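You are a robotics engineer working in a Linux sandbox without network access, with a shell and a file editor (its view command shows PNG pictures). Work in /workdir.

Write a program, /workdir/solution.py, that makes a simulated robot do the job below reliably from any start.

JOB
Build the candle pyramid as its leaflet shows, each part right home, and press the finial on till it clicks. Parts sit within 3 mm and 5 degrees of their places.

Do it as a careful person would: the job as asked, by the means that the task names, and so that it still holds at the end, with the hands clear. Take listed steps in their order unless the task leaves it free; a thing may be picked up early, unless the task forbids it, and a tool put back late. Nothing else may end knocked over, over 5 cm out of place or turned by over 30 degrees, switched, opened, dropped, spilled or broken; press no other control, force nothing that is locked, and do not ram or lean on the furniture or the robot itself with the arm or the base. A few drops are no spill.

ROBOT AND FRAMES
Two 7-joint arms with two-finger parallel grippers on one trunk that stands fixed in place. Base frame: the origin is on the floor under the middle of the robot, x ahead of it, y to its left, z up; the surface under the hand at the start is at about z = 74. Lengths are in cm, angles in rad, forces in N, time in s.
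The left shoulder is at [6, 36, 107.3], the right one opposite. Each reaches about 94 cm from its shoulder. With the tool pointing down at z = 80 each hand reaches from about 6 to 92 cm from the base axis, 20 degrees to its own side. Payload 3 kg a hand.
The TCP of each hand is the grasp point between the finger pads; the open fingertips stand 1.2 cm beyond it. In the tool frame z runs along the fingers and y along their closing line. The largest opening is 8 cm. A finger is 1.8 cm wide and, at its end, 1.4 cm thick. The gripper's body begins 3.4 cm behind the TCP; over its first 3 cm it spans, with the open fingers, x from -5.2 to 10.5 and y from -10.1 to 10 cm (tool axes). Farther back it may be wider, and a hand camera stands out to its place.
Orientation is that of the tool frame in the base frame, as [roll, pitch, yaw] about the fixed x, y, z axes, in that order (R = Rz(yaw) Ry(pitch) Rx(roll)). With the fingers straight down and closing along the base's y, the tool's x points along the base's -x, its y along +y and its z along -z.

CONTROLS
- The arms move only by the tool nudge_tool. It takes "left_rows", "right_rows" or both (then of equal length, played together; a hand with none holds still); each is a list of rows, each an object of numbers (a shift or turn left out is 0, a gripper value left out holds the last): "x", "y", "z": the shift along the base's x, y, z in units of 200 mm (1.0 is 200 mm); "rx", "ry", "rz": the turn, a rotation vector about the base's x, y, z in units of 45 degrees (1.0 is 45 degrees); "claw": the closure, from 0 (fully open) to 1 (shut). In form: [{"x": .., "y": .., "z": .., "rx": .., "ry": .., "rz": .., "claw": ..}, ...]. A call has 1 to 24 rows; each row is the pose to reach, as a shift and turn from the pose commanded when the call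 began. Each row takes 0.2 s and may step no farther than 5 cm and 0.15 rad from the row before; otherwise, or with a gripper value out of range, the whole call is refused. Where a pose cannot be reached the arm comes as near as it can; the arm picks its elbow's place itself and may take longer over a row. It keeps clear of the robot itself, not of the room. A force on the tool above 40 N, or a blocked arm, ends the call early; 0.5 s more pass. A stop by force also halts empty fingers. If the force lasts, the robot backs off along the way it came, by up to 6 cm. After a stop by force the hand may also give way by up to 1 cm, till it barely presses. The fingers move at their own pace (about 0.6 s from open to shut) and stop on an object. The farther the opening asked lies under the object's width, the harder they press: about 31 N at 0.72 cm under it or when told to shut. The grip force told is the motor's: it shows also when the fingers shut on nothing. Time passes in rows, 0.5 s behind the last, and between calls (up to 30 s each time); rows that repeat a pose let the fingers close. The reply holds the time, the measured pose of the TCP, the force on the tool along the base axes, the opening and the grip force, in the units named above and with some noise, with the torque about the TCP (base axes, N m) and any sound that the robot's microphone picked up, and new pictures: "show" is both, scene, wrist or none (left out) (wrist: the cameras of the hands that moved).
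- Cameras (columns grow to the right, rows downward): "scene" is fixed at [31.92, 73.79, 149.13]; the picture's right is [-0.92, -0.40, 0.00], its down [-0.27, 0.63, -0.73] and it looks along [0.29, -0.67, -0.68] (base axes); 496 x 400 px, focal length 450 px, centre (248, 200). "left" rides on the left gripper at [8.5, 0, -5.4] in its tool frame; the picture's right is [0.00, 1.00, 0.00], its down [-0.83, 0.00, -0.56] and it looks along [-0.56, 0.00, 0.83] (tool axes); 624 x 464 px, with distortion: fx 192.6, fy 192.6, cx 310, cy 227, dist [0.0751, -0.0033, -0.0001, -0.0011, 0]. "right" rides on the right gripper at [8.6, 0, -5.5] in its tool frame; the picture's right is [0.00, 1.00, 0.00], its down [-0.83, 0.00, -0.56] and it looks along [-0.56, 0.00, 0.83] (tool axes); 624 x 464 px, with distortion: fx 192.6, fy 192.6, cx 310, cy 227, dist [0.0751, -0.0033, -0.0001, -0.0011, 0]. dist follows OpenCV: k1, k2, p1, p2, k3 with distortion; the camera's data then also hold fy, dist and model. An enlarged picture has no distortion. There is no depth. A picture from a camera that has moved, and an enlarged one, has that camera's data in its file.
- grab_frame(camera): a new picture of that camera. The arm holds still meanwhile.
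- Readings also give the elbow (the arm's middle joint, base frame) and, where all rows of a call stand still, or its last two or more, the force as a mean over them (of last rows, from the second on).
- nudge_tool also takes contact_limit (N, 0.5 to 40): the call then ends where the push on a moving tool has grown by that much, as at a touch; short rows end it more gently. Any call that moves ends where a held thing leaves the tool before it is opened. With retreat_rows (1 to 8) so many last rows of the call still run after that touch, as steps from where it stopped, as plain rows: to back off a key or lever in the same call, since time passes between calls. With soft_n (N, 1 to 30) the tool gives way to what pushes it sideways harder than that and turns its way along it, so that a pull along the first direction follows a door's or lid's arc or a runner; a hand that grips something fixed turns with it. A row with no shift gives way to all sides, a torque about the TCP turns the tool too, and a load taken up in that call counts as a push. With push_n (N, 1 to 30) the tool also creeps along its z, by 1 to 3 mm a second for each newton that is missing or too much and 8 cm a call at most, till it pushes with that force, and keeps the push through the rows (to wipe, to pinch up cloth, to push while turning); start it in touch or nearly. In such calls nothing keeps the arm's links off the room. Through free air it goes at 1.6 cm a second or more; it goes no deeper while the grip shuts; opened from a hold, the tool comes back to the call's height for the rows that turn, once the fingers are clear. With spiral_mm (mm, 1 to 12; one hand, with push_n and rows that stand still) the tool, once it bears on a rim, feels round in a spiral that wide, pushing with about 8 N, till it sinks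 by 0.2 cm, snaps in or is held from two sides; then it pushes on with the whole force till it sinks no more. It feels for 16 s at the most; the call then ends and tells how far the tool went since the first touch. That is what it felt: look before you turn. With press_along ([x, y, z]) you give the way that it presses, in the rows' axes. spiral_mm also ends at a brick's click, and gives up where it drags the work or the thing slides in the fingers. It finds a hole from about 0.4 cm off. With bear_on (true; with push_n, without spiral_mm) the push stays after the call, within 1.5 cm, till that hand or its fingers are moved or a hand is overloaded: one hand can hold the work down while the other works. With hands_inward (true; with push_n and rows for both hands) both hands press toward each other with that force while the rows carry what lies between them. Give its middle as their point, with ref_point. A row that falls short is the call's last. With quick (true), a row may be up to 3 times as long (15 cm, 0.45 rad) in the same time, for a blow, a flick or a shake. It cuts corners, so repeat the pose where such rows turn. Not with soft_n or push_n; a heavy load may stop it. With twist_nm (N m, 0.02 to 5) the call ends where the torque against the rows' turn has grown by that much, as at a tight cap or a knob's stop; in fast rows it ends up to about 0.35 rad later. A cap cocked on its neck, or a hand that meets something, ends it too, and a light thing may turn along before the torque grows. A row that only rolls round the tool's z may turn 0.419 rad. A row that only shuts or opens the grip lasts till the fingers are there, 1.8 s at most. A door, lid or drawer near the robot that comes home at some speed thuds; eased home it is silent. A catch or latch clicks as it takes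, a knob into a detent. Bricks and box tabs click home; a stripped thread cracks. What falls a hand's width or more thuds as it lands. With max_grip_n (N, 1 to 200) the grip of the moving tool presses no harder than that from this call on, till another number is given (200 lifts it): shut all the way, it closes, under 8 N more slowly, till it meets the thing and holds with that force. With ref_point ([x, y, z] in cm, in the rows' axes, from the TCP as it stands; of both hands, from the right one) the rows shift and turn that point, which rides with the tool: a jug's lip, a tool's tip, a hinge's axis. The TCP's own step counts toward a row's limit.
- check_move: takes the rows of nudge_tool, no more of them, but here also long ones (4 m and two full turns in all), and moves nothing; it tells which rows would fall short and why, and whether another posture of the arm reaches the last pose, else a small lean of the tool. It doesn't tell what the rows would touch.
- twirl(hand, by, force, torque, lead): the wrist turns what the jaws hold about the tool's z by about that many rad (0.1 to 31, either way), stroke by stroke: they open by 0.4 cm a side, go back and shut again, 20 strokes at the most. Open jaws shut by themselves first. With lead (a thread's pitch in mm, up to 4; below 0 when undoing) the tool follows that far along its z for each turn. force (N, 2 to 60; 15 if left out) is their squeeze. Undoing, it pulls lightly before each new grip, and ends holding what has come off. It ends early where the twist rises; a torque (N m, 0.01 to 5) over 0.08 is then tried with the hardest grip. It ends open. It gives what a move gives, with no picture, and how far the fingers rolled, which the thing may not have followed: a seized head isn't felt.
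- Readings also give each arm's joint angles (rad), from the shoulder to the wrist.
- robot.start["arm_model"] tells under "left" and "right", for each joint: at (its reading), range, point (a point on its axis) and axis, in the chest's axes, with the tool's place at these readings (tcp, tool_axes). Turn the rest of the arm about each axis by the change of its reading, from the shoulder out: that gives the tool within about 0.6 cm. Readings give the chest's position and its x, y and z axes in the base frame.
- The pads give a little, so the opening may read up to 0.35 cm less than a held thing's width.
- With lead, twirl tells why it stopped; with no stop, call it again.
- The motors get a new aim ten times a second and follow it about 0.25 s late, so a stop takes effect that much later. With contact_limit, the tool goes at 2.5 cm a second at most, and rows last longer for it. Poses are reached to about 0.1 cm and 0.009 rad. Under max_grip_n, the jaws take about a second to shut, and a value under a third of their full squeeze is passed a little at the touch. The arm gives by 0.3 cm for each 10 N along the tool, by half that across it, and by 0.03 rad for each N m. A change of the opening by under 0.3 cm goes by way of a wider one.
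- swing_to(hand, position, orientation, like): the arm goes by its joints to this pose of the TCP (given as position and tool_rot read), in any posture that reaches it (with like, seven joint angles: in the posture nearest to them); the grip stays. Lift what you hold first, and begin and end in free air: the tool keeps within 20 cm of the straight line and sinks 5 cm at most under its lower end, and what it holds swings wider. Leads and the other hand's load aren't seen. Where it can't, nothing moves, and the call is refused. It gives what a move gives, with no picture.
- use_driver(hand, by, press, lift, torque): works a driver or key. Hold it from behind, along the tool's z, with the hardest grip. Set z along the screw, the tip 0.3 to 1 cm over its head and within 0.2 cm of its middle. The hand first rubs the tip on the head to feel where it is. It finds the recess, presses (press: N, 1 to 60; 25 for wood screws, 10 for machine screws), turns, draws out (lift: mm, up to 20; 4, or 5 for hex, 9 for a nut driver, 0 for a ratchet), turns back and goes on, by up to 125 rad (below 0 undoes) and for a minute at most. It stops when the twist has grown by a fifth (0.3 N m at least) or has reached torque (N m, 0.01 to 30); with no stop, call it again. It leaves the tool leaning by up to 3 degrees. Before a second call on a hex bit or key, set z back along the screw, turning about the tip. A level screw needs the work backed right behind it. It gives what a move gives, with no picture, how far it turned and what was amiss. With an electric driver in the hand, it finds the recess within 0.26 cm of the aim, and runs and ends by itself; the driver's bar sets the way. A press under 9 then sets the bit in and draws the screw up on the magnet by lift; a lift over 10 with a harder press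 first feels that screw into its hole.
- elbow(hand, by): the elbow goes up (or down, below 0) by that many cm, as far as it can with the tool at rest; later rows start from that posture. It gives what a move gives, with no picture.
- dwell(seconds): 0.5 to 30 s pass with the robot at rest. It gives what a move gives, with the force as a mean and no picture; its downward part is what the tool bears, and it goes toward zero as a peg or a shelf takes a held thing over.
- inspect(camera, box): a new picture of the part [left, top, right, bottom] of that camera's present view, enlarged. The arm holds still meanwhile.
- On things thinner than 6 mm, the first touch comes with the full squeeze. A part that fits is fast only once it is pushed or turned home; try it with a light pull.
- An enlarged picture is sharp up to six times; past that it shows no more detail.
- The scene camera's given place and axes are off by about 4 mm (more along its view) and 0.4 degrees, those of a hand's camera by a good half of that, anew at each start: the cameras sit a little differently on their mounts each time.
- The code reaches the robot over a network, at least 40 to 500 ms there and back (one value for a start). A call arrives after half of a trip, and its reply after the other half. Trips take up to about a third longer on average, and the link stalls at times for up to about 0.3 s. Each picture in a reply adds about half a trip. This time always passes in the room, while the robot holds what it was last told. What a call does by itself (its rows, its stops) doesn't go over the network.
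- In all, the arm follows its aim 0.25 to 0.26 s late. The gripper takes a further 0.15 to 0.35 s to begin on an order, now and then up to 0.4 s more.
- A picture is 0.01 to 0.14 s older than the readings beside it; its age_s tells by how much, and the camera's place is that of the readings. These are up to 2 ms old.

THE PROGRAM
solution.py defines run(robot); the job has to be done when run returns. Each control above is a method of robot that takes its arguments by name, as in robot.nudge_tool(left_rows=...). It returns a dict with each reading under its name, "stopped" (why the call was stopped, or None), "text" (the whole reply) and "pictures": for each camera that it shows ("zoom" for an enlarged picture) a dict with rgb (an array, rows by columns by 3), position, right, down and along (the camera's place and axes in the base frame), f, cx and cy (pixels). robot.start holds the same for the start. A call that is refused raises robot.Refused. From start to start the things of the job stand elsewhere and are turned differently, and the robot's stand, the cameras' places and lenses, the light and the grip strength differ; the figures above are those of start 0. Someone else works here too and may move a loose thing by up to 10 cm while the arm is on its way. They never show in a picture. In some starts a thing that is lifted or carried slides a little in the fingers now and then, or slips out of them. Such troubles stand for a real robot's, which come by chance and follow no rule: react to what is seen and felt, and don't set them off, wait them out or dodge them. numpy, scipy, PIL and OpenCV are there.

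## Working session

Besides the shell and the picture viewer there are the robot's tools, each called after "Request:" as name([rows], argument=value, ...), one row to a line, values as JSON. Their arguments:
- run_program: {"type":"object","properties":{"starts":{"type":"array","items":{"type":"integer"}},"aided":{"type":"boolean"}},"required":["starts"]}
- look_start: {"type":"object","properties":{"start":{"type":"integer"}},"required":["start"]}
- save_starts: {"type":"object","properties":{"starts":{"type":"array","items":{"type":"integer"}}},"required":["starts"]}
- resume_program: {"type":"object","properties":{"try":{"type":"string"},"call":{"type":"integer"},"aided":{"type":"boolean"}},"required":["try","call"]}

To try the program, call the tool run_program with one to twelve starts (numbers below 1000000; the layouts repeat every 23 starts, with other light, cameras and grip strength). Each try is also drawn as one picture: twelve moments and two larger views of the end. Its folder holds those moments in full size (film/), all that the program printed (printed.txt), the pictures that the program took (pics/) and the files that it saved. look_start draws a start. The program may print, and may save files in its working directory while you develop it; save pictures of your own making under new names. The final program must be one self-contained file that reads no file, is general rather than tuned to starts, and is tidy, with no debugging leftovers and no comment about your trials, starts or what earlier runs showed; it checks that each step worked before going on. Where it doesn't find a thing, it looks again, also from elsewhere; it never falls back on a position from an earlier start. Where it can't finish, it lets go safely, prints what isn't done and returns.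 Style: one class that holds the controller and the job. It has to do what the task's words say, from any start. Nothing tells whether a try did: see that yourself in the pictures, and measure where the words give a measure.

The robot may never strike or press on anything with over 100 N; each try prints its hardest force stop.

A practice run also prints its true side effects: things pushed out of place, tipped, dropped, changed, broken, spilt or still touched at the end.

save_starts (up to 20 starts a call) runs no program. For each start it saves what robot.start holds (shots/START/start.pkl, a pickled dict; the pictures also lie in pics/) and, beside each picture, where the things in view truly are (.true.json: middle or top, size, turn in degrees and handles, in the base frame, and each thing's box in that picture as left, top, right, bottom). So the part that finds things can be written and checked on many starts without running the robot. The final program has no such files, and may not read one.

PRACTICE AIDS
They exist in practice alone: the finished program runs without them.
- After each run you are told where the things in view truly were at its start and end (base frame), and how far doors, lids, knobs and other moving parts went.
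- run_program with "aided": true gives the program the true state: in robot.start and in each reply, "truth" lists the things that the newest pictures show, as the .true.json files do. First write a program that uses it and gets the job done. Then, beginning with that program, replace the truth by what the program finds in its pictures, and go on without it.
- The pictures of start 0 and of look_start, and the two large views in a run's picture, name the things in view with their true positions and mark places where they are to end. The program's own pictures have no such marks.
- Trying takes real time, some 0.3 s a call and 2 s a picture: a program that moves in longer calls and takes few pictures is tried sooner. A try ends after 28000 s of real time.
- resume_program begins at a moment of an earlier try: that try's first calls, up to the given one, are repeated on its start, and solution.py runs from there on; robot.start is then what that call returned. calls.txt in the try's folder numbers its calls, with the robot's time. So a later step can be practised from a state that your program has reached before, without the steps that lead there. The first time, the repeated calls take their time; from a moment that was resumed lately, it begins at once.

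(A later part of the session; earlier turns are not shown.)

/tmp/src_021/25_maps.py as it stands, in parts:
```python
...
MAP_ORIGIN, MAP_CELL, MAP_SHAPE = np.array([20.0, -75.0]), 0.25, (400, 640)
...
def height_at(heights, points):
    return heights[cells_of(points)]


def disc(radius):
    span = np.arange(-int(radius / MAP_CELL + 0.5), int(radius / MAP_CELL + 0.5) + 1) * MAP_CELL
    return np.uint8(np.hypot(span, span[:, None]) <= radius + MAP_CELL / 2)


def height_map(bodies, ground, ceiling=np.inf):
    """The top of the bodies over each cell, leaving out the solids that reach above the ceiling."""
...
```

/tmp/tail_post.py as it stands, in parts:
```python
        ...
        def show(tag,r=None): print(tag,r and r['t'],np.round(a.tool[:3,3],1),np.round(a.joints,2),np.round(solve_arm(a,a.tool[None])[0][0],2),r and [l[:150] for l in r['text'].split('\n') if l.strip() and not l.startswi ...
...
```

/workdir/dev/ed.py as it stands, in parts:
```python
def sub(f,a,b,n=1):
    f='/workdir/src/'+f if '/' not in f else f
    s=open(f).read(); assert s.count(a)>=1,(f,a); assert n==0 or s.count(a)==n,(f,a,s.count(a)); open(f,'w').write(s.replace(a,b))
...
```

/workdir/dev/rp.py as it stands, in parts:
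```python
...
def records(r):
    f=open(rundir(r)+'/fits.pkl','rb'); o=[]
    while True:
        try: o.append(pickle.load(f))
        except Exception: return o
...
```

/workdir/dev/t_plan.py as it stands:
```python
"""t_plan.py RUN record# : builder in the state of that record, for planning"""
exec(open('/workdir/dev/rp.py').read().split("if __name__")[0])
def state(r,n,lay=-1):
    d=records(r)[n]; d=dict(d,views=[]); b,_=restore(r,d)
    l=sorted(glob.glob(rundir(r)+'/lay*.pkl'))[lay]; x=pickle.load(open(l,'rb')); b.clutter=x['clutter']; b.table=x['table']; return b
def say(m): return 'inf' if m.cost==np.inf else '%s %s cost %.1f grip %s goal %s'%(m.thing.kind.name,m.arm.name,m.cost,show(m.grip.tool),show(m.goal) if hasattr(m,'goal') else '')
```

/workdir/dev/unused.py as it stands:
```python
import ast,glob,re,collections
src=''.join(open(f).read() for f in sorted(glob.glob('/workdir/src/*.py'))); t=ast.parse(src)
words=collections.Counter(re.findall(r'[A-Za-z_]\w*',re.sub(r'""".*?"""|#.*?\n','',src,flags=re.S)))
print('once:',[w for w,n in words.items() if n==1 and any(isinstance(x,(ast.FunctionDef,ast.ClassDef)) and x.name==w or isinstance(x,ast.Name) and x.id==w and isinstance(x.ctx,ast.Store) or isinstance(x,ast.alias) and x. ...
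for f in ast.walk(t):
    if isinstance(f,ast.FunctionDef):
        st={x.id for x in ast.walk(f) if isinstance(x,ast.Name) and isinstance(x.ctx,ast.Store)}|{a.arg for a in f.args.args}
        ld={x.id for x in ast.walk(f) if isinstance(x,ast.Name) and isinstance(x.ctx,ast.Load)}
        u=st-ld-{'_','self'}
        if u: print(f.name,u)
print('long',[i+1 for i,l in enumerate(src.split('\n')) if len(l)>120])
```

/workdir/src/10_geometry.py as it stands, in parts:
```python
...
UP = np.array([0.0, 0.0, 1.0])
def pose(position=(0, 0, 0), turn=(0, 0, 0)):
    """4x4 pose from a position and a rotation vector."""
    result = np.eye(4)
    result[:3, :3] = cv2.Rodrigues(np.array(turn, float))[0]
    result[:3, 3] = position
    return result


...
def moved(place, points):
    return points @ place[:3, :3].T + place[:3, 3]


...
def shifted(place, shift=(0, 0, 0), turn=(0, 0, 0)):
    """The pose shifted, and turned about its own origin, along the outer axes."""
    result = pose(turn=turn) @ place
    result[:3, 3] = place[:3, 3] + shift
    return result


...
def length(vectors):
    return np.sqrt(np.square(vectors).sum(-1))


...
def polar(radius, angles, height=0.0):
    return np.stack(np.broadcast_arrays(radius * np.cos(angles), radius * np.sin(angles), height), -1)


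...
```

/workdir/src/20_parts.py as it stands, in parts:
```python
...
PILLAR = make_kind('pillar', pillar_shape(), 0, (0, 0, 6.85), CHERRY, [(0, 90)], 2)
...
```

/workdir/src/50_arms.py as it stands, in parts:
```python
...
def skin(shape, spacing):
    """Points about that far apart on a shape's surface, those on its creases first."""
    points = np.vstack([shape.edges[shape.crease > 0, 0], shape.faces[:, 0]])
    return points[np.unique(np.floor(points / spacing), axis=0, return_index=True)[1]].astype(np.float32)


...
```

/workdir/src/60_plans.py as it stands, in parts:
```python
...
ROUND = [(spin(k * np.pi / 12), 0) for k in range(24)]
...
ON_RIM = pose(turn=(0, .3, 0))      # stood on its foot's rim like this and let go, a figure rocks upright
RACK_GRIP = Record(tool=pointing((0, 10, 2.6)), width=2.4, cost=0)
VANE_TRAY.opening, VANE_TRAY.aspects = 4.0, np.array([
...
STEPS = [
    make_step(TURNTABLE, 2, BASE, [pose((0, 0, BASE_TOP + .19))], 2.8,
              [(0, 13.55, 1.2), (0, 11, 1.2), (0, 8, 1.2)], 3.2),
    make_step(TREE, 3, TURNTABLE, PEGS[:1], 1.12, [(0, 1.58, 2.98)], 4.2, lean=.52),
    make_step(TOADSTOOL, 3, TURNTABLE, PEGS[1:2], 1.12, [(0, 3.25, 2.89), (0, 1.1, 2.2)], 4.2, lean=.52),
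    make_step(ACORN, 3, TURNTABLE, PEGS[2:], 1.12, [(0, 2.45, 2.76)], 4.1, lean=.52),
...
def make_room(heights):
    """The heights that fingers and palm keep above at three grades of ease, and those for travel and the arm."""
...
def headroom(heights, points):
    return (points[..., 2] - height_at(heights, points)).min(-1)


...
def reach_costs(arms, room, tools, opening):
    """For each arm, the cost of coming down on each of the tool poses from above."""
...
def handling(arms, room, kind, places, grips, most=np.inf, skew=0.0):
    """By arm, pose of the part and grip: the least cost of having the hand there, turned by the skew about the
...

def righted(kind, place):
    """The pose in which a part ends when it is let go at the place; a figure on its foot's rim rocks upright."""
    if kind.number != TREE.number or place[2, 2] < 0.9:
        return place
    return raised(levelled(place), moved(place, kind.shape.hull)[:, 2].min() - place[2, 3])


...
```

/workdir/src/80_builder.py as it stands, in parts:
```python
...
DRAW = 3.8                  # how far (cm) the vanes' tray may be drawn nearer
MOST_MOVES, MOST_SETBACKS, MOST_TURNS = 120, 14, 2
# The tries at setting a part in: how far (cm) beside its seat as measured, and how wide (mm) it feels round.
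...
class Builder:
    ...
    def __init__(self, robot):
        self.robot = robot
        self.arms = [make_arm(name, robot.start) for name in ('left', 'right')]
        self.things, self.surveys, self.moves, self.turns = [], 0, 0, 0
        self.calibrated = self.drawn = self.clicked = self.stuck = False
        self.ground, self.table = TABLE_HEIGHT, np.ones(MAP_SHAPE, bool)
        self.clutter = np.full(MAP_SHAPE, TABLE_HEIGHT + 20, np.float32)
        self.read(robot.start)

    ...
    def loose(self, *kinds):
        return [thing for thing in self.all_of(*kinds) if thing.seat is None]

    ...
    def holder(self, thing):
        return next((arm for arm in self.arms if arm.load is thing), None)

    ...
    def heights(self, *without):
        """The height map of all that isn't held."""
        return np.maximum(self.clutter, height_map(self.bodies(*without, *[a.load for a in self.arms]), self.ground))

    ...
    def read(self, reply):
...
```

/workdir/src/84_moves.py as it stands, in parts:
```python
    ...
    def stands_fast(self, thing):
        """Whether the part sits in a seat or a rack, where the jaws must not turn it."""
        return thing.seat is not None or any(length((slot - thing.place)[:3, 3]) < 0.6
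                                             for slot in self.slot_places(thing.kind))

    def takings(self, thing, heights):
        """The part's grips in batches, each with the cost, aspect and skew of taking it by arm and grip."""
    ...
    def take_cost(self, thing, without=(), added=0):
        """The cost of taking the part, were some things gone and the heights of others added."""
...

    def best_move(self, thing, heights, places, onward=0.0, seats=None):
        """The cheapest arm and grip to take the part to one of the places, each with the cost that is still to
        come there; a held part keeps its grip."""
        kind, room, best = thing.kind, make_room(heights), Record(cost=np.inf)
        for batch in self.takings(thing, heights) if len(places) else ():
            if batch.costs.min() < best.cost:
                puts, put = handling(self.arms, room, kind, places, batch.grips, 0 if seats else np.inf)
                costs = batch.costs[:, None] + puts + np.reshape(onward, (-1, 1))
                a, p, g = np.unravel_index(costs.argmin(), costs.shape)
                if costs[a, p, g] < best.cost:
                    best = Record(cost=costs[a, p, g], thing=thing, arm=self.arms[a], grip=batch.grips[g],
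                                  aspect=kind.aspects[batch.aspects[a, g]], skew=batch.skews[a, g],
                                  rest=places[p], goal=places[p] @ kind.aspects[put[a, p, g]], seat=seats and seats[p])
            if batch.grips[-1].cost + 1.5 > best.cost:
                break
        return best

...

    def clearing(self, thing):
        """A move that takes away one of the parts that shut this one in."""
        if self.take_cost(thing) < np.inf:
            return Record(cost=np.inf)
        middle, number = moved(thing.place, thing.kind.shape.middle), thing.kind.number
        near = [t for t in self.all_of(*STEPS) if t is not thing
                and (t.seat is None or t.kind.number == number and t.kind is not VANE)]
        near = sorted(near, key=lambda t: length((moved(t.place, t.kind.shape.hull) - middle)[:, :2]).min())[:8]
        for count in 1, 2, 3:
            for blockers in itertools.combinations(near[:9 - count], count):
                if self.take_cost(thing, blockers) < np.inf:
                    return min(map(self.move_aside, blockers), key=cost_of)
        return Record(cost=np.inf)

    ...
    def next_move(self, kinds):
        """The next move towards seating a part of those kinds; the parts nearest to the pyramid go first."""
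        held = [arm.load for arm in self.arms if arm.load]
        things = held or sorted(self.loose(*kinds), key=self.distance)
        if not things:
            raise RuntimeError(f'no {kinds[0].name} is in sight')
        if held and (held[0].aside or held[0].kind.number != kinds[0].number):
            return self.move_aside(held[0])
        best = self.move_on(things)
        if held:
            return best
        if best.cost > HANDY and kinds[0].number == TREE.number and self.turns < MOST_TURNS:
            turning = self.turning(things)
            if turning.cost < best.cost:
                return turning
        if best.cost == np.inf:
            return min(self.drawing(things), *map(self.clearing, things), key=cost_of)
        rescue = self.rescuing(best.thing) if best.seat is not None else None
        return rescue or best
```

```bash
cd /workdir && export OMP_NUM_THREADS=1 && cat > /tmp/e.py <<'EOF'
exec(open('/workdir/dev/ed.py').read())
sub('60_plans.py', '''RACK_GRIP = Record(''', '''FAR, STROKE = 80, 6             # from where (cm from the shoulders) a part lies far out, and how far it is raked
RACK_GRIP = Record(''')
sub('60_plans.py', '''def righted(kind, place):
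''', '''def remoteness(arm, thing):
    """How far the part lies from below the arm's shoulder."""
    return length((moved(thing.place, thing.kind.shape.middle) - arm.points[1])[:2])


def strokes(arm, thing, heights):
    """The ways in which the foot of a slanting pillar can push the part over level ground towards the arm: each
    with the pillar's first pose, its shift, that of the part, and a cost."""
    middle, points = moved(thing.place, thing.kind.shape.middle), moved(thing.place, skin(thing.kind.shape, 0.5))
    own, level = cv2.dilate(height_map([(thing.kind.shape, thing.place)], 0), disc(0.8)), height_at(heights, middle)
    outward = np.arctan2(*(middle - arm.points[1])[1::-1])
    backs, shares = np.arange(1, 9, 0.5), np.linspace(0, 1, 12)[:, None, None]
    for swerve, yaw, slant in itertools.product(np.linspace(-1.2, 1.2, 7), (-0.25, 0, 0.25), (0.75, 0.95)):
        way = -polar(1, outward + swerve)
        place = pose((*middle[:2], level + 0.45), (outward + yaw) * UP) @ pose(turn=(0, -slant, 0))
        rod = moved(place, skin(PILLAR.shape, 0.5))
        back = backs[headroom(own, rod - backs[:, None, None] * way) < 0].max(initial=1) + 0.5
        if (headroom(heights, rod + ((back + STROKE) * shares - back) * way).min() > -0.4
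                and height_at(heights, points + (STROKE + 1) * shares * way).max() < level + 0.5):
            yield Record(place=shifted(place, -back * way), sweep=(back + STROKE - 1) * way, push=STROKE * way,
                         cost=8 * (1 - np.cos(swerve)) + back)


def righted(kind, place):
''')
sub('84_moves.py', '''    def best_move(self, thing, heights, places, onward=0.0, seats=None):
        """The cheapest arm and grip to take the part to one of the places, each with the cost that is still to
        come there; a held part keeps its grip."""
        kind, room, best = thing.kind, make_room(heights), Record(cost=np.inf)
        for batch in self.takings(thing, heights) if len(places) else ():
            if batch.costs.min() < best.cost:
                puts, put = handling(self.arms, room, kind, places, batch.grips, 0 if seats else np.inf)
''', '''    def best_move(self, thing, heights, places, onward=0.0, seats=None):
        """The cheapest arm and grip to take the part to one of the places, each with the cost that is still to
        come there; a held part keeps its grip."""
        kind, room, best = thing.kind, make_room(heights), Record(cost=np.inf)
        for batch in self.takings(thing, heights) if len(places) else ():
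            if batch.costs.min() < best.cost:
                puts, put = handling(self.arms, room, kind, places, batch.grips, 0 if seats else np.inf)
''')
sub('84_moves.py', '''    def clearing(self, thing):
''', '''    def far_out(self):
        return [thing for thing in self.loose(*STEPS) if not (self.holder(thing) or self.stands_fast(thing))
                and min(remoteness(arm, thing) for arm in self.arms) > FAR]

    def rake_move(self, pillar, thing):
        """The cheapest arm, grip and stroke to push the part nearer with the pillar."""
        room, best = self.room(pillar), Record(cost=np.inf)
        batch = next(self.takings(pillar, self.heights(pillar)), None)
        for a, arm in enumerate(self.arms if batch else ()):
            ways = list(strokes(arm, thing, self.heights(pillar, thing)))
            if ways and batch.costs[a].min() < np.inf:
                places = np.array([[way.place, shifted(way.place, way.sweep)] for way in ways])
                tools = places[:, :, None, None] @ PILLAR.aspects[:len(ROUND):6, None] @ [g.tool for g in batch.grips]
                costs = reach_costs([arm], room, tools, PILLAR.opening)[0].max(1) + batch.costs[a]
                costs += np.reshape([way.cost for way in ways], (-1, 1, 1))
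                w, k, g = np.unravel_index(costs.argmin(), costs.shape)
                if costs[w, k, g] < best.cost:
                    best = Record(cost=costs[w, k, g], thing=pillar, arm=arm, grip=batch.grips[g], seat=None,
                                  aspect=PILLAR.aspects[batch.aspects[a, g]], skew=batch.skews[a, g], aside=False,
                                  goal=ways[w].place @ PILLAR.aspects[6 * k], stroke=ways[w], far=thing)
        return best

    def raking(self, held):
        """The move that rakes a part nearer with a loose pillar, if it lies too far out to be gripped."""
        pillars = [pillar for pillar in held or self.loose(PILLAR) if pillar.kind is PILLAR]
        for thing in self.far_out() if pillars and self.rakes < MOST_RAKES else ():
            if self.take_cost(thing, self.loose(*STEPS)) == np.inf:
                return min((self.rake_move(pillar, thing) for pillar in pillars), key=cost_of)
        return Record(cost=np.inf)

    def clearing(self, thing):
''')
sub('84_moves.py', '''        if held and (held[0].aside or''', '''        raking = self.raking(held)
        if raking.cost < np.inf:
            return raking
        if held and (held[0].aside or''')
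sub('80_builder.py', 'MOST_MOVES, MOST_SETBACKS, MOST_TURNS = 120, 14, 2', 'MOST_MOVES, MOST_SETBACKS, MOST_TURNS, MOST_RAKES = 120, 14, 2, 8')
sub('80_builder.py', 'self.things, self.surveys, self.moves, self.turns = [], 0, 0, 0', 'self.things, self.surveys, self.moves, self.turns, self.rakes = [], 0, 0, 0, 0')
EOF
python /tmp/e.py; python dev/unused.py; cat > dev/t_rake.py <<'EOF'
exec(open('/workdir/dev/t_plan.py').read())
def first(r,t): return next(i for i,d in enumerate(records(r)) if d['t']>=t and not any(a['load'] for a in d['arms']))
for r,t,lay in [('035_216',149,1),('035_216',330,1),('035_216',520,1),('035_217',279,1),('035_217',560,1),('031_184',80,0),('031_184',250,0),('031_184',500,0)]:
    b=state(r,first(r,t),lay); t0=time.process_time()
    print(r,t,[(x.kind.name,show(x.place),'%.1f'%b.take_cost(x,b.loose(*STEPS))) for x in b.far_out()],sum(x.seat is not None for x in b.things))
    m=b.raking([]); print('   ',say(m),'' if m.cost==np.inf else (np.round(m.stroke.sweep,1),round(m.stroke.cost,1),show(m.goal@m.grip.tool)),'cpu %.1f'%(time.process_time()-t0))
EOF
python dev/t_rake.py
```

```text
once: ['SimpleNamespace', 'inv', '__init__', 'run']
long []
035_216 149 [('vane', '(88.57 0.90 75.22 | -37.8 7.7 8.1)', 'inf')] 0
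    pillar left cost 6.3 grip (0.07 0.00 11.84 | 180.0 -12.0 180.0) goal (94.60 -1.03 74.47 | 0.0 -43.0 -7.1) (array([-3.1,  7.4, -0. ]), np.float64(5.4), '(86.65 -0.04 83.19 | 180.0 31.0 172.9)') cpu 3.7
035_216 330 [('vane', '(88.57 0.90 75.22 | -37.8 7.7 8.1)', 'inf')] 4
    pillar left cost 12.8 grip (0.11 0.00 11.83 | 180.0 -18.0 180.0) goal (93.43 -1.76 74.47 | 0.0 -43.0 -35.7) (array([ 0. ,  8.5, -0. ]), np.float64(8.6), '(86.95 2.90 83.20 | 180.0 25.0 144.3)') cpu 3.2
035_216 520 [('vane', '(88.57 0.90 75.22 | -37.8 7.7 8.1)', 'inf')] 7
    pillar left cost 12.8 grip (0.11 0.00 11.83 | 180.0 -18.0 180.0) goal (93.43 -1.76 74.47 | 0.0 -43.0 -35.7) (array([ 0. ,  8.5, -0. ]), np.float64(8.6), '(86.95 2.90 83.20 | 180.0 25.0 144.3)') cpu 3.2
035_217 279 [('vane', '(94.85 1.70 75.13 | -35.8 8.2 165.8)', 'inf'), ('vane', '(84.91 19.19 75.08 | -36.1 7.8 -104.2)', '10.8'), ('toadstool', '(87.95 36.97 73.84 | -0.9 -0.4 -27.4)', '0.1')] 1
    inf  cpu 3.4
035_217 560 [('vane', '(94.85 1.70 75.13 | -35.8 8.2 165.8)', 'inf'), ('vane', '(84.91 19.19 75.08 | -36.1 7.8 -104.2)', '10.8')] 6
    inf  cpu 3.1
031_184 80 [('vane', '(95.72 9.10 75.30 | -36.1 7.8 138.0)', 'inf')] 0
    pillar left cost 5.7 grip (0.11 0.00 11.83 | 180.0 -18.0 180.0) goal (95.92 12.83 74.47 | 0.0 -43.0 -29.7) (array([-8.9, -1.2, -0. ]), np.float64(4.6), '(88.98 16.79 83.21 | 180.0 25.0 150.3)') cpu 3.8
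031_184 250 [('vane', '(95.72 9.10 75.30 | -36.1 7.8 138.0)', 'inf')] 3
    pillar left cost 9.9 grip (0.11 0.00 11.83 | 180.0 -18.0 180.0) goal (95.92 12.83 74.47 | 0.0 -43.0 -29.7) (array([-8.9, -1.2, -0. ]), np.float64(4.6), '(88.98 16.79 83.21 | 180.0 25.0 150.3)') cpu 4.0
031_184 500 [('vane', '(95.72 9.10 75.30 | -36.1 7.8 138.0)', 'inf')] 8
    pillar left cost 9.9 grip (0.11 0.00 11.83 | 180.0 -18.0 180.0) goal (95.92 12.83 74.47 | 0.0 -43.0 -29.7) (array([-8.9, -1.2, -0. ]), np.float64(4.6), '(88.98 16.79 83.21 | 180.0 25.0 150.3)') cpu 3.6
```

```bash
cd /workdir && export OMP_NUM_THREADS=1 && cat > /tmp/t.py <<'EOF'
exec(open('/workdir/dev/t_rake.py').read().split('for r,t,lay')[0])
b=state('035_217',first('035_217',279),1); thing=b.far_out()[0]; pillar=b.loose(PILLAR)[0]
batch=next(b.takings(pillar,b.heights(pillar))); print(np.round(batch.costs,1)); print([show(g.tool) for g in batch.grips])
for arm in b.arms:
    ways=list(strokes(arm,thing,b.heights(pillar,thing))); print(arm.name,len(ways),sorted({tuple(np.round(w.sweep[:2],1)) for w in ways}))
    places=np.array([[w.place,shifted(w.place,w.sweep)] for w in ways]) if ways else None
    if not ways: continue
    tools=places[:,:,None,None]@PILLAR.aspects[:24:6,None]@[g.tool for g in batch.grips]
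    room=b.room(pillar); flat=make_room(np.full(MAP_SHAPE,b.ground,np.float32))
    for nm,rm in ('flat',flat),('real',room):
        c=reach_costs([arm],rm,tools,3.4)[0]; print(nm,np.isfinite(c[:,0]).sum(),np.isfinite(c[:,1]).sum(),np.isfinite(c.max(1)).sum())
h=b.heights()-b.ground; im=cv2.applyColorMap(np.uint8(np.clip(np.sqrt(np.maximum(h,0)/25),0,1)*255),cv2.COLORMAP_TURBO); im[~b.table]//=2
im=im[120:360,160:500][::-1,::-1]; cv2.imwrite('/tmp/a.png',cv2.resize(im,None,fx=3,fy=3,interpolation=cv2.INTER_NEAREST))
EOF
python /tmp/t.py
```

```text
[[0.  0.2 0.2 0.3 0.3 0.4 0.5 0.5]
 [inf inf inf inf inf inf inf inf]]
['(-0.00 0.00 11.85 | 180.0 0.0 180.0)', '(-0.04 0.00 11.85 | 180.0 6.0 180.0)', '(0.04 0.00 11.85 | 180.0 -6.0 180.0)', '(-0.07 0.00 11.84 | 180.0 12.0 180.0)', '(0.07 0.00 11.84 | 180.0 -12.0 180.0)', '(-0.00 0.00 12.25 | 180.0 0.0 180.0)', '(-0.11 0.00 11.83 | 180.0 18.0 180.0)', '(0.11 0.00 11.83 | 180.0 -18.0 180.0)']
left 18 [(np.float64(-14.0), np.float64(-0.3)), (np.float64(-13.5), np.float64(-0.3)), (np.float64(-13.0), np.float64(-0.3)), (np.float64(-13.0), np.float64(5.1)), (np.float64(-12.5), np.float64(-0.3)), (np.float64(-8.7), np.float64(-3.9)), (np.float64(-8.2), np.float64(-3.7)), (np.float64(-7.7), np.float64(-3.5))]
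flat 42 17 7
real 2 6 0
right 4 [(np.float64(-14.0), np.float64(-0.5)), (np.float64(-13.5), np.float64(-0.4))]
flat 0 6 0
real 0 6 0
```

View /tmp/a.png

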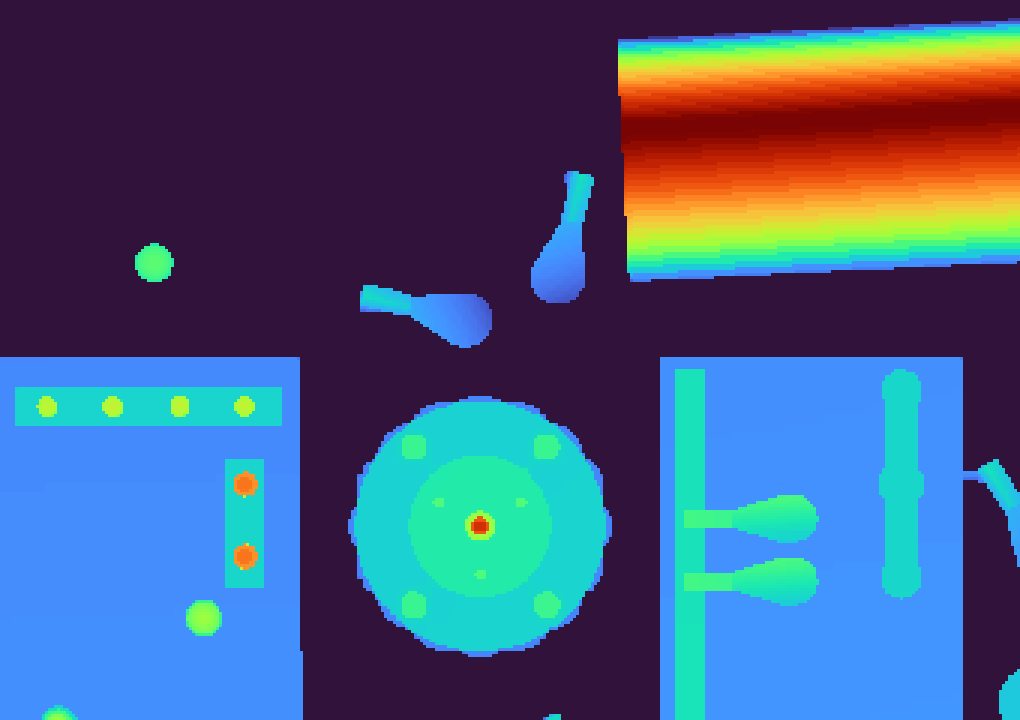

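```bash
cd /workdir && ls && wc -l src/*.py && diff -r src bak/src_035 | head -150
```

```text
bak
dev
old
pics
runs
shots
solution.py
src
start0
    13 src/00_head.py
   249 src/10_geometry.py
   142 src/20_parts.py
    31 src/25_maps.py
   155 src/30_edges.py
   347 src/40_search.py
   150 src/50_arms.py
   285 src/60_plans.py
   268 src/80_builder.py
   208 src/82_survey.py
   221 src/84_moves.py
   329 src/86_job.py
  2398 total
diff -r src/60_plans.py bak/src_035/60_plans.py
17d16
< FAR, STROKE = 80, 6             # from where (cm from the shoulders) a part lies far out, and how far it is raked
191,213d189
< 
< 
< def remoteness(arm, thing):
<     """How far the part lies from below the arm's shoulder."""
<     return length((moved(thing.place, thing.kind.shape.middle) - arm.points[1])[:2])
< 
< 
< def strokes(arm, thing, heights):
<     """The ways in which the foot of a slanting pillar can push the part over level ground towards the arm: each
<     with the pillar's first pose, its shift, that of the part, and a cost."""
<     middle, points = moved(thing.place, thing.kind.shape.middle), moved(thing.place, skin(thing.kind.shape, 0.5))
<     own, level = cv2.dilate(height_map([(thing.kind.shape, thing.place)], 0), disc(0.8)), height_at(heights, middle)
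<     outward = np.arctan2(*(middle - arm.points[1])[1::-1])
<     backs, shares = np.arange(1, 9, 0.5), np.linspace(0, 1, 12)[:, None, None]
<     for swerve, yaw, slant in itertools.product(np.linspace(-1.2, 1.2, 7), (-0.25, 0, 0.25), (0.75, 0.95)):
<         way = -polar(1, outward + swerve)
<         place = pose((*middle[:2], level + 0.45), (outward + yaw) * UP) @ pose(turn=(0, -slant, 0))
<         rod = moved(place, skin(PILLAR.shape, 0.5))
<         back = backs[headroom(own, rod - backs[:, None, None] * way) < 0].max(initial=1) + 0.5
<         if (headroom(heights, rod + ((back + STROKE) * shares - back) * way).min() > -0.4
<                 and height_at(heights, points + (STROKE + 1) * shares * way).max() < level + 0.5):
<             yield Record(place=shifted(place, -back * way), sweep=(back + STROKE - 1) * way, push=STROKE * way,
<                          cost=8 * (1 - np.cos(swerve)) + back)
diff -r src/80_builder.py bak/src_035/80_builder.py
11c11
< MOST_MOVES, MOST_SETBACKS, MOST_TURNS, MOST_RAKES = 120, 14, 2, 8
---
> MOST_MOVES, MOST_SETBACKS, MOST_TURNS = 120, 14, 2
25c25
<         self.things, self.surveys, self.moves, self.turns, self.rakes = [], 0, 0, 0, 0
---
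>         self.things, self.surveys, self.moves, self.turns = [], 0, 0, 0
diff -r src/84_moves.py bak/src_035/84_moves.py
137,166d136
<     def far_out(self):
<         return [thing for thing in self.loose(*STEPS) if not (self.holder(thing) or self.stands_fast(thing))
<                 and min(remoteness(arm, thing) for arm in self.arms) > FAR]
< 
<     def rake_move(self, pillar, thing):
<         """The cheapest arm, grip and stroke to push the part nearer with the pillar."""
<         room, best = self.room(pillar), Record(cost=np.inf)
<         batch = next(self.takings(pillar, self.heights(pillar)), None)
<         for a, arm in enumerate(self.arms if batch else ()):
<             ways = list(strokes(arm, thing, self.heights(pillar, thing)))
<             if ways and batch.costs[a].min() < np.inf:
<                 places = np.array([[way.place, shifted(way.place, way.sweep)] for way in ways])
<                 tools = places[:, :, None, None] @ PILLAR.aspects[:len(ROUND):6, None] @ [g.tool for g in batch.grips]
<                 costs = reach_costs([arm], room, tools, PILLAR.opening)[0].max(1) + batch.costs[a]
<                 costs += np.reshape([way.cost for way in ways], (-1, 1, 1))
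<                 w, k, g = np.unravel_index(costs.argmin(), costs.shape)
<                 if costs[w, k, g] < best.cost:
<                     best = Record(cost=costs[w, k, g], thing=pillar, arm=arm, grip=batch.grips[g], seat=None,
<                                   aspect=PILLAR.aspects[batch.aspects[a, g]], skew=batch.skews[a, g], aside=False,
<                                   goal=ways[w].place @ PILLAR.aspects[6 * k], stroke=ways[w], far=thing)
<         return best
< 
<     def raking(self, held):
<         """The move that rakes a part nearer with a loose pillar, if it lies too far out to be gripped."""
<         pillars = [pillar for pillar in held or self.loose(PILLAR) if pillar.kind is PILLAR]
<         for thing in self.far_out() if pillars and self.rakes < MOST_RAKES else ():
<             if self.take_cost(thing, self.loose(*STEPS)) == np.inf:
<                 return min((self.rake_move(pillar, thing) for pillar in pillars), key=cost_of)
<         return Record(cost=np.inf)
< 
206,208d175
<         raking = self.raking(held)
<         if raking.cost < np.inf:
<             return raking
```

```bash
cd /workdir && cat src/84_moves.py
```

```text
    # ------------------------------------------------------------ choosing the next move
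    def free_seats(self, kind):
        return [seat for seat in range(len(kind.seats)) if all(thing.seat != seat for thing in self.all_of(kind))]

    def seat_places(self, kind):
        """The poses of the free seats, once their carrier stands in its place."""
        carriers = [thing for thing in self.all_of(kind.carrier) if thing.kind is BASE or thing.seat is not None]
        return [carrier.place @ kind.seats[seat] for carrier in carriers for seat in self.free_seats(kind)]

    def slot_places(self, kind):
        return [tray.place @ slot for tray in self.all_of(kind.tray) for slot in kind.slots]

    def stands_fast(self, thing):
        """Whether the part sits in a seat or a rack, where the jaws must not turn it."""
        return thing.seat is not None or any(length((slot - thing.place)[:3, 3]) < 0.6
                                             for slot in self.slot_places(thing.kind))

    def takings(self, thing, heights):
        """The part's grips in batches, each with the cost, aspect and skew of taking it by arm and grip."""
        kind, holder, fast = thing.kind, self.holder(thing), self.stands_fast(thing)
        if holder:
            costs = np.where([[arm is holder] for arm in self.arms], 0, np.inf)
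            yield Record(grips=[holder.grip], costs=costs, aspects=np.zeros((2, 1), int), skews=np.zeros((2, 1)))
            return
        own = height_map([(kind.shape, thing.place)], 0)
        if np.sum((own > 0) & (heights > own + 1)) > 40:
            return
        room = make_room(heights)
        ways = [Record(cost=0, room=room, most=ALIKE if fast else np.inf, skew=0.0)]
        if (kind is VANE or self.stuck) and not fast:
            around = make_room(np.maximum(heights, own))
            ways += [Record(cost=AWKWARD * np.sqrt(abs(skew)), room=around, most=np.inf, skew=skew)
                     for skew in free_skews(kind, thing.place, heights)]
        for first in range(0, len(grips_of(kind)), 8):
            grips = grips_of(kind)[first:first + 8]
            costs = np.full((2, len(grips)), np.inf)
            aspects, skews = np.zeros(costs.shape, int), np.zeros(costs.shape)
            for way in ways:
                if costs.min() > way.cost + 2:
                    cost, aspect = handling(self.arms, way.room, kind, [thing.place], grips, way.most, way.skew)
                    cost, aspect = cost[:, 0] + way.cost, aspect[:, 0]
                    better = cost < costs
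                    costs[better], aspects[better], skews[better] = cost[better], aspect[better], way.skew
            yield Record(grips=grips, costs=costs + [grip.cost for grip in grips], aspects=aspects, skews=skews)

    def take_cost(self, thing, without=(), added=0):
        """The cost of taking the part, were some things gone and the heights of others added."""
        cost = np.inf
        for batch in self.takings(thing, np.maximum(self.heights(thing, *without), added)):
            cost = min(cost, batch.costs.min())
            if cost < max(HANDY, batch.grips[-1].cost):
                break
        return cost

    def best_move(self, thing, heights, places, onward=0.0, seats=None):
        """The cheapest arm and grip to take the part to one of the places, each with the cost that is still to
        come there; a held part keeps its grip."""
        kind, room, best = thing.kind, make_room(heights), Record(cost=np.inf)
        for batch in self.takings(thing, heights) if len(places) else ():
            if batch.costs.min() < best.cost:
                puts, put = handling(self.arms, room, kind, places, batch.grips, 0 if seats else np.inf)
                costs = batch.costs[:, None] + puts + np.reshape(onward, (-1, 1))
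                a, p, g = np.unravel_index(costs.argmin(), costs.shape)
                if costs[a, p, g] < best.cost:
                    best = Record(cost=costs[a, p, g], thing=thing, arm=self.arms[a], grip=batch.grips[g],
                                  aspect=kind.aspects[batch.aspects[a, g]], skew=batch.skews[a, g],
                                  rest=places[p], goal=places[p] @ kind.aspects[put[a, p, g]], seat=seats and seats[p])
            if batch.grips[-1].cost + 1.5 > best.cost:
                break
        return best

    def move_home(self, thing):
        kind, arm = thing.kind, self.holder(thing)
        places = [] if arm and is_wedged(arm) else self.seat_places(kind)
        move = self.best_move(thing, self.heights(thing), places, seats=self.free_seats(kind))
        return Record(**vars(move), aside=False)

    def move_aside(self, thing, due=False):
        """A move to an open spot; for a part that is due, to where another grip can take it home."""
        kind, heights = thing.kind, self.heights(thing)
        room, places = make_room(heights), resting_places(thing, heights, self.table, self.centre())
        if not places:
            return Record(cost=np.inf)
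        grips = [grip for grip in grips_of(kind) if grip.cost < 3.5]
        places, ends = np.array(places), np.array([righted(kind, place) for place in places])
        rocking = turn_between(ends, places)
        puts = handling(self.arms, room, kind, places, grips)[0]
        regrips = handling(self.arms, room, kind, ends, grips)[0] if rocking.max() > 0.1 else puts
        regrips = regrips + [grip.cost for grip in grips]
        onward = np.array([[3 * abs(grip.tool[2, 0]) for grip in grips]])
        if due:
            onward = handling(self.arms, room, kind, self.seat_places(kind), grips, 0)[0].min(1)
        on_tip = (places[:, 2, 0] < -0.7) & (kind is VANE)
        for _ in range(3):
            values = REGRIP + AWKWARD * rocking + (regrips + onward[:, None]).min((0, 2))
            values[on_tip] = values[~on_tip].min() + 2 * AWKWARD
            onward = np.minimum(onward, (puts + values[:, None]).min(1))
        return Record(**vars(self.best_move(thing, heights, places, values)), aside=not due)

    def move_on(self, things):
        """The cheapest move that brings one of the parts home or, if that is hard, to where it is gripped anew."""
        best = Record(cost=np.inf)
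        for plan, thing in itertools.product((self.move_home, lambda t: self.move_aside(t, due=True)), things):
            if best.cost > EASY and self.take_cost(thing) < best.cost:
                best = min(best, plan(thing), key=cost_of)
        return best

    def shoving(self, thing, grip, places, onward):
        """The cheapest arm and aspect to lead a thing through the places with that grip."""
        tools = places[::5, None] @ thing.kind.aspects @ grip.tool
        costs = onward + reach_costs(self.arms, self.room(thing), tools, thing.kind.opening).max(1)
        a, k = np.unravel_index(costs.argmin(), costs.shape)
        return Record(cost=costs[a, k], thing=thing, arm=self.arms[a], grip=grip, aspect=thing.kind.aspects[k],
                      skew=0.0, places=places)

    def turning(self, figures):
        """The turn of the turntable by its shaft that best helps one of the figures home."""
        thing, best = self.all_of(TURNTABLE)[0], Record(cost=np.inf)
        for angle in np.radians([45, -45, 90, -90, 135, -135]):
            places = np.array([thing.place @ spin(share * angle) for share in np.linspace(0, 1, 26)])
            self.relocate(thing, places[-1])
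            onward = self.move_on(figures).cost + TURNING + 0.2 * abs(angle)
            self.relocate(thing, places[0])
            best = min(best, self.shoving(thing, grips_of(TURNTABLE)[0], places, onward), key=cost_of)
        return best

    def drawing(self, things):
        """The move that draws the vanes' tray nearer by its rack, if one of the parts is on it; it is made once."""
        for tray in self.all_of(VANE_TRAY):
            if not self.drawn and any(lies_on(thing, tray) for thing in things):
                way = -DRAW * np.sign(tray.place[0, 0]) * tray.place[:3, 0]
                places = np.array([shifted(tray.place, share * way) for share in np.linspace(0, 1, 16)])
                return self.shoving(tray, RACK_GRIP, places, AWKWARD)
        return Record(cost=np.inf)

    def far_out(self):
        return [thing for thing in self.loose(*STEPS) if not (self.holder(thing) or self.stands_fast(thing))
                and min(remoteness(arm, thing) for arm in self.arms) > FAR]

    def rake_move(self, pillar, thing):
        """The cheapest arm, grip and stroke to push the part nearer with the pillar."""
        room, best = self.room(pillar), Record(cost=np.inf)
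        batch = next(self.takings(pillar, self.heights(pillar)), None)
        for a, arm in enumerate(self.arms if batch else ()):
            ways = list(strokes(arm, thing, self.heights(pillar, thing)))
            if ways and batch.costs[a].min() < np.inf:
                places = np.array([[way.place, shifted(way.place, way.sweep)] for way in ways])
                tools = places[:, :, None, None] @ PILLAR.aspects[:len(ROUND):6, None] @ [g.tool for g in batch.grips]
                costs = reach_costs([arm], room, tools, PILLAR.opening)[0].max(1) + batch.costs[a]
                costs += np.reshape([way.cost for way in ways], (-1, 1, 1))
                w, k, g = np.unravel_index(costs.argmin(), costs.shape)
                if costs[w, k, g] < best.cost:
                    best = Record(cost=costs[w, k, g], thing=pillar, arm=arm, grip=batch.grips[g], seat=None,
                                  aspect=PILLAR.aspects[batch.aspects[a, g]], skew=batch.skews[a, g], aside=False,
                                  goal=ways[w].place @ PILLAR.aspects[6 * k], stroke=ways[w], far=thing)
        return best

    def raking(self, held):
        """The move that rakes a part nearer with a loose pillar, if it lies too far out to be gripped."""
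        pillars = [pillar for pillar in held or self.loose(PILLAR) if pillar.kind is PILLAR]
        for thing in self.far_out() if pillars and self.rakes < MOST_RAKES else ():
            if self.take_cost(thing, self.loose(*STEPS)) == np.inf:
                return min((self.rake_move(pillar, thing) for pillar in pillars), key=cost_of)
        return Record(cost=np.inf)

    def clearing(self, thing):
        """A move that takes away one of the parts that shut this one in."""
        if self.take_cost(thing) < np.inf:
            return Record(cost=np.inf)
        middle, number = moved(thing.place, thing.kind.shape.middle), thing.kind.number
        near = [t for t in self.all_of(*STEPS) if t is not thing
                and (t.seat is None or t.kind.number == number and t.kind is not VANE)]
        near = sorted(near, key=lambda t: length((moved(t.place, t.kind.shape.hull) - middle)[:, :2]).min())[:8]
        for count in 1, 2, 3:
            for blockers in itertools.combinations(near[:9 - count], count):
                if self.take_cost(thing, blockers) < np.inf:
                    return min(map(self.move_aside, blockers), key=cost_of)
        return Record(cost=np.inf)

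    def distance(self, thing):
        return length((moved(thing.place, thing.kind.mark) - self.centre())[:2])

    def rescuing(self, part):
        """A move that takes another part out of the way, if this one and its like would shut it in from their
        seats, however their carrier spins."""
        kind, carrier, loose = part.kind, self.carrier(part.kind), self.loose(*STEPS)
        seated = height_map([(kind.shape, carrier.place @ spin(k * np.pi / 9) @ seat) for seat in kind.seats
                             for k in range(18 // len(kind.seats) if carrier.kind.key else 1)], self.ground)
        for thing in loose:
            if thing is not part and not thing.aside and self.distance(thing) < 42:
                later = self.take_cost(thing, loose, seated)
                if later > (EASY if thing.kind.number == kind.number else HANDY) and (
                        later > self.take_cost(thing, loose) + 2):
                    move = min(self.move_aside(thing), self.clearing(thing), key=cost_of)
                    if move.cost < np.inf:
                        return move
        return None

    def next_move(self, kinds):
        """The next move towards seating a part of those kinds; the parts nearest to the pyramid go first."""
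        held = [arm.load for arm in self.arms if arm.load]
        things = held or sorted(self.loose(*kinds), key=self.distance)
        if not things:
            raise RuntimeError(f'no {kinds[0].name} is in sight')
        raking = self.raking(held)
        if raking.cost < np.inf:
            return raking
        if held and (held[0].aside or held[0].kind.number != kinds[0].number):
            return self.move_aside(held[0])
        best = self.move_on(things)
        if held:
            return best
        if best.cost > HANDY and kinds[0].number == TREE.number and self.turns < MOST_TURNS:
            turning = self.turning(things)
            if turning.cost < best.cost:
                return turning
        if best.cost == np.inf:
            return min(self.drawing(things), *map(self.clearing, things), key=cost_of)
        rescue = self.rescuing(best.thing) if best.seat is not None else None
        return rescue or best
```

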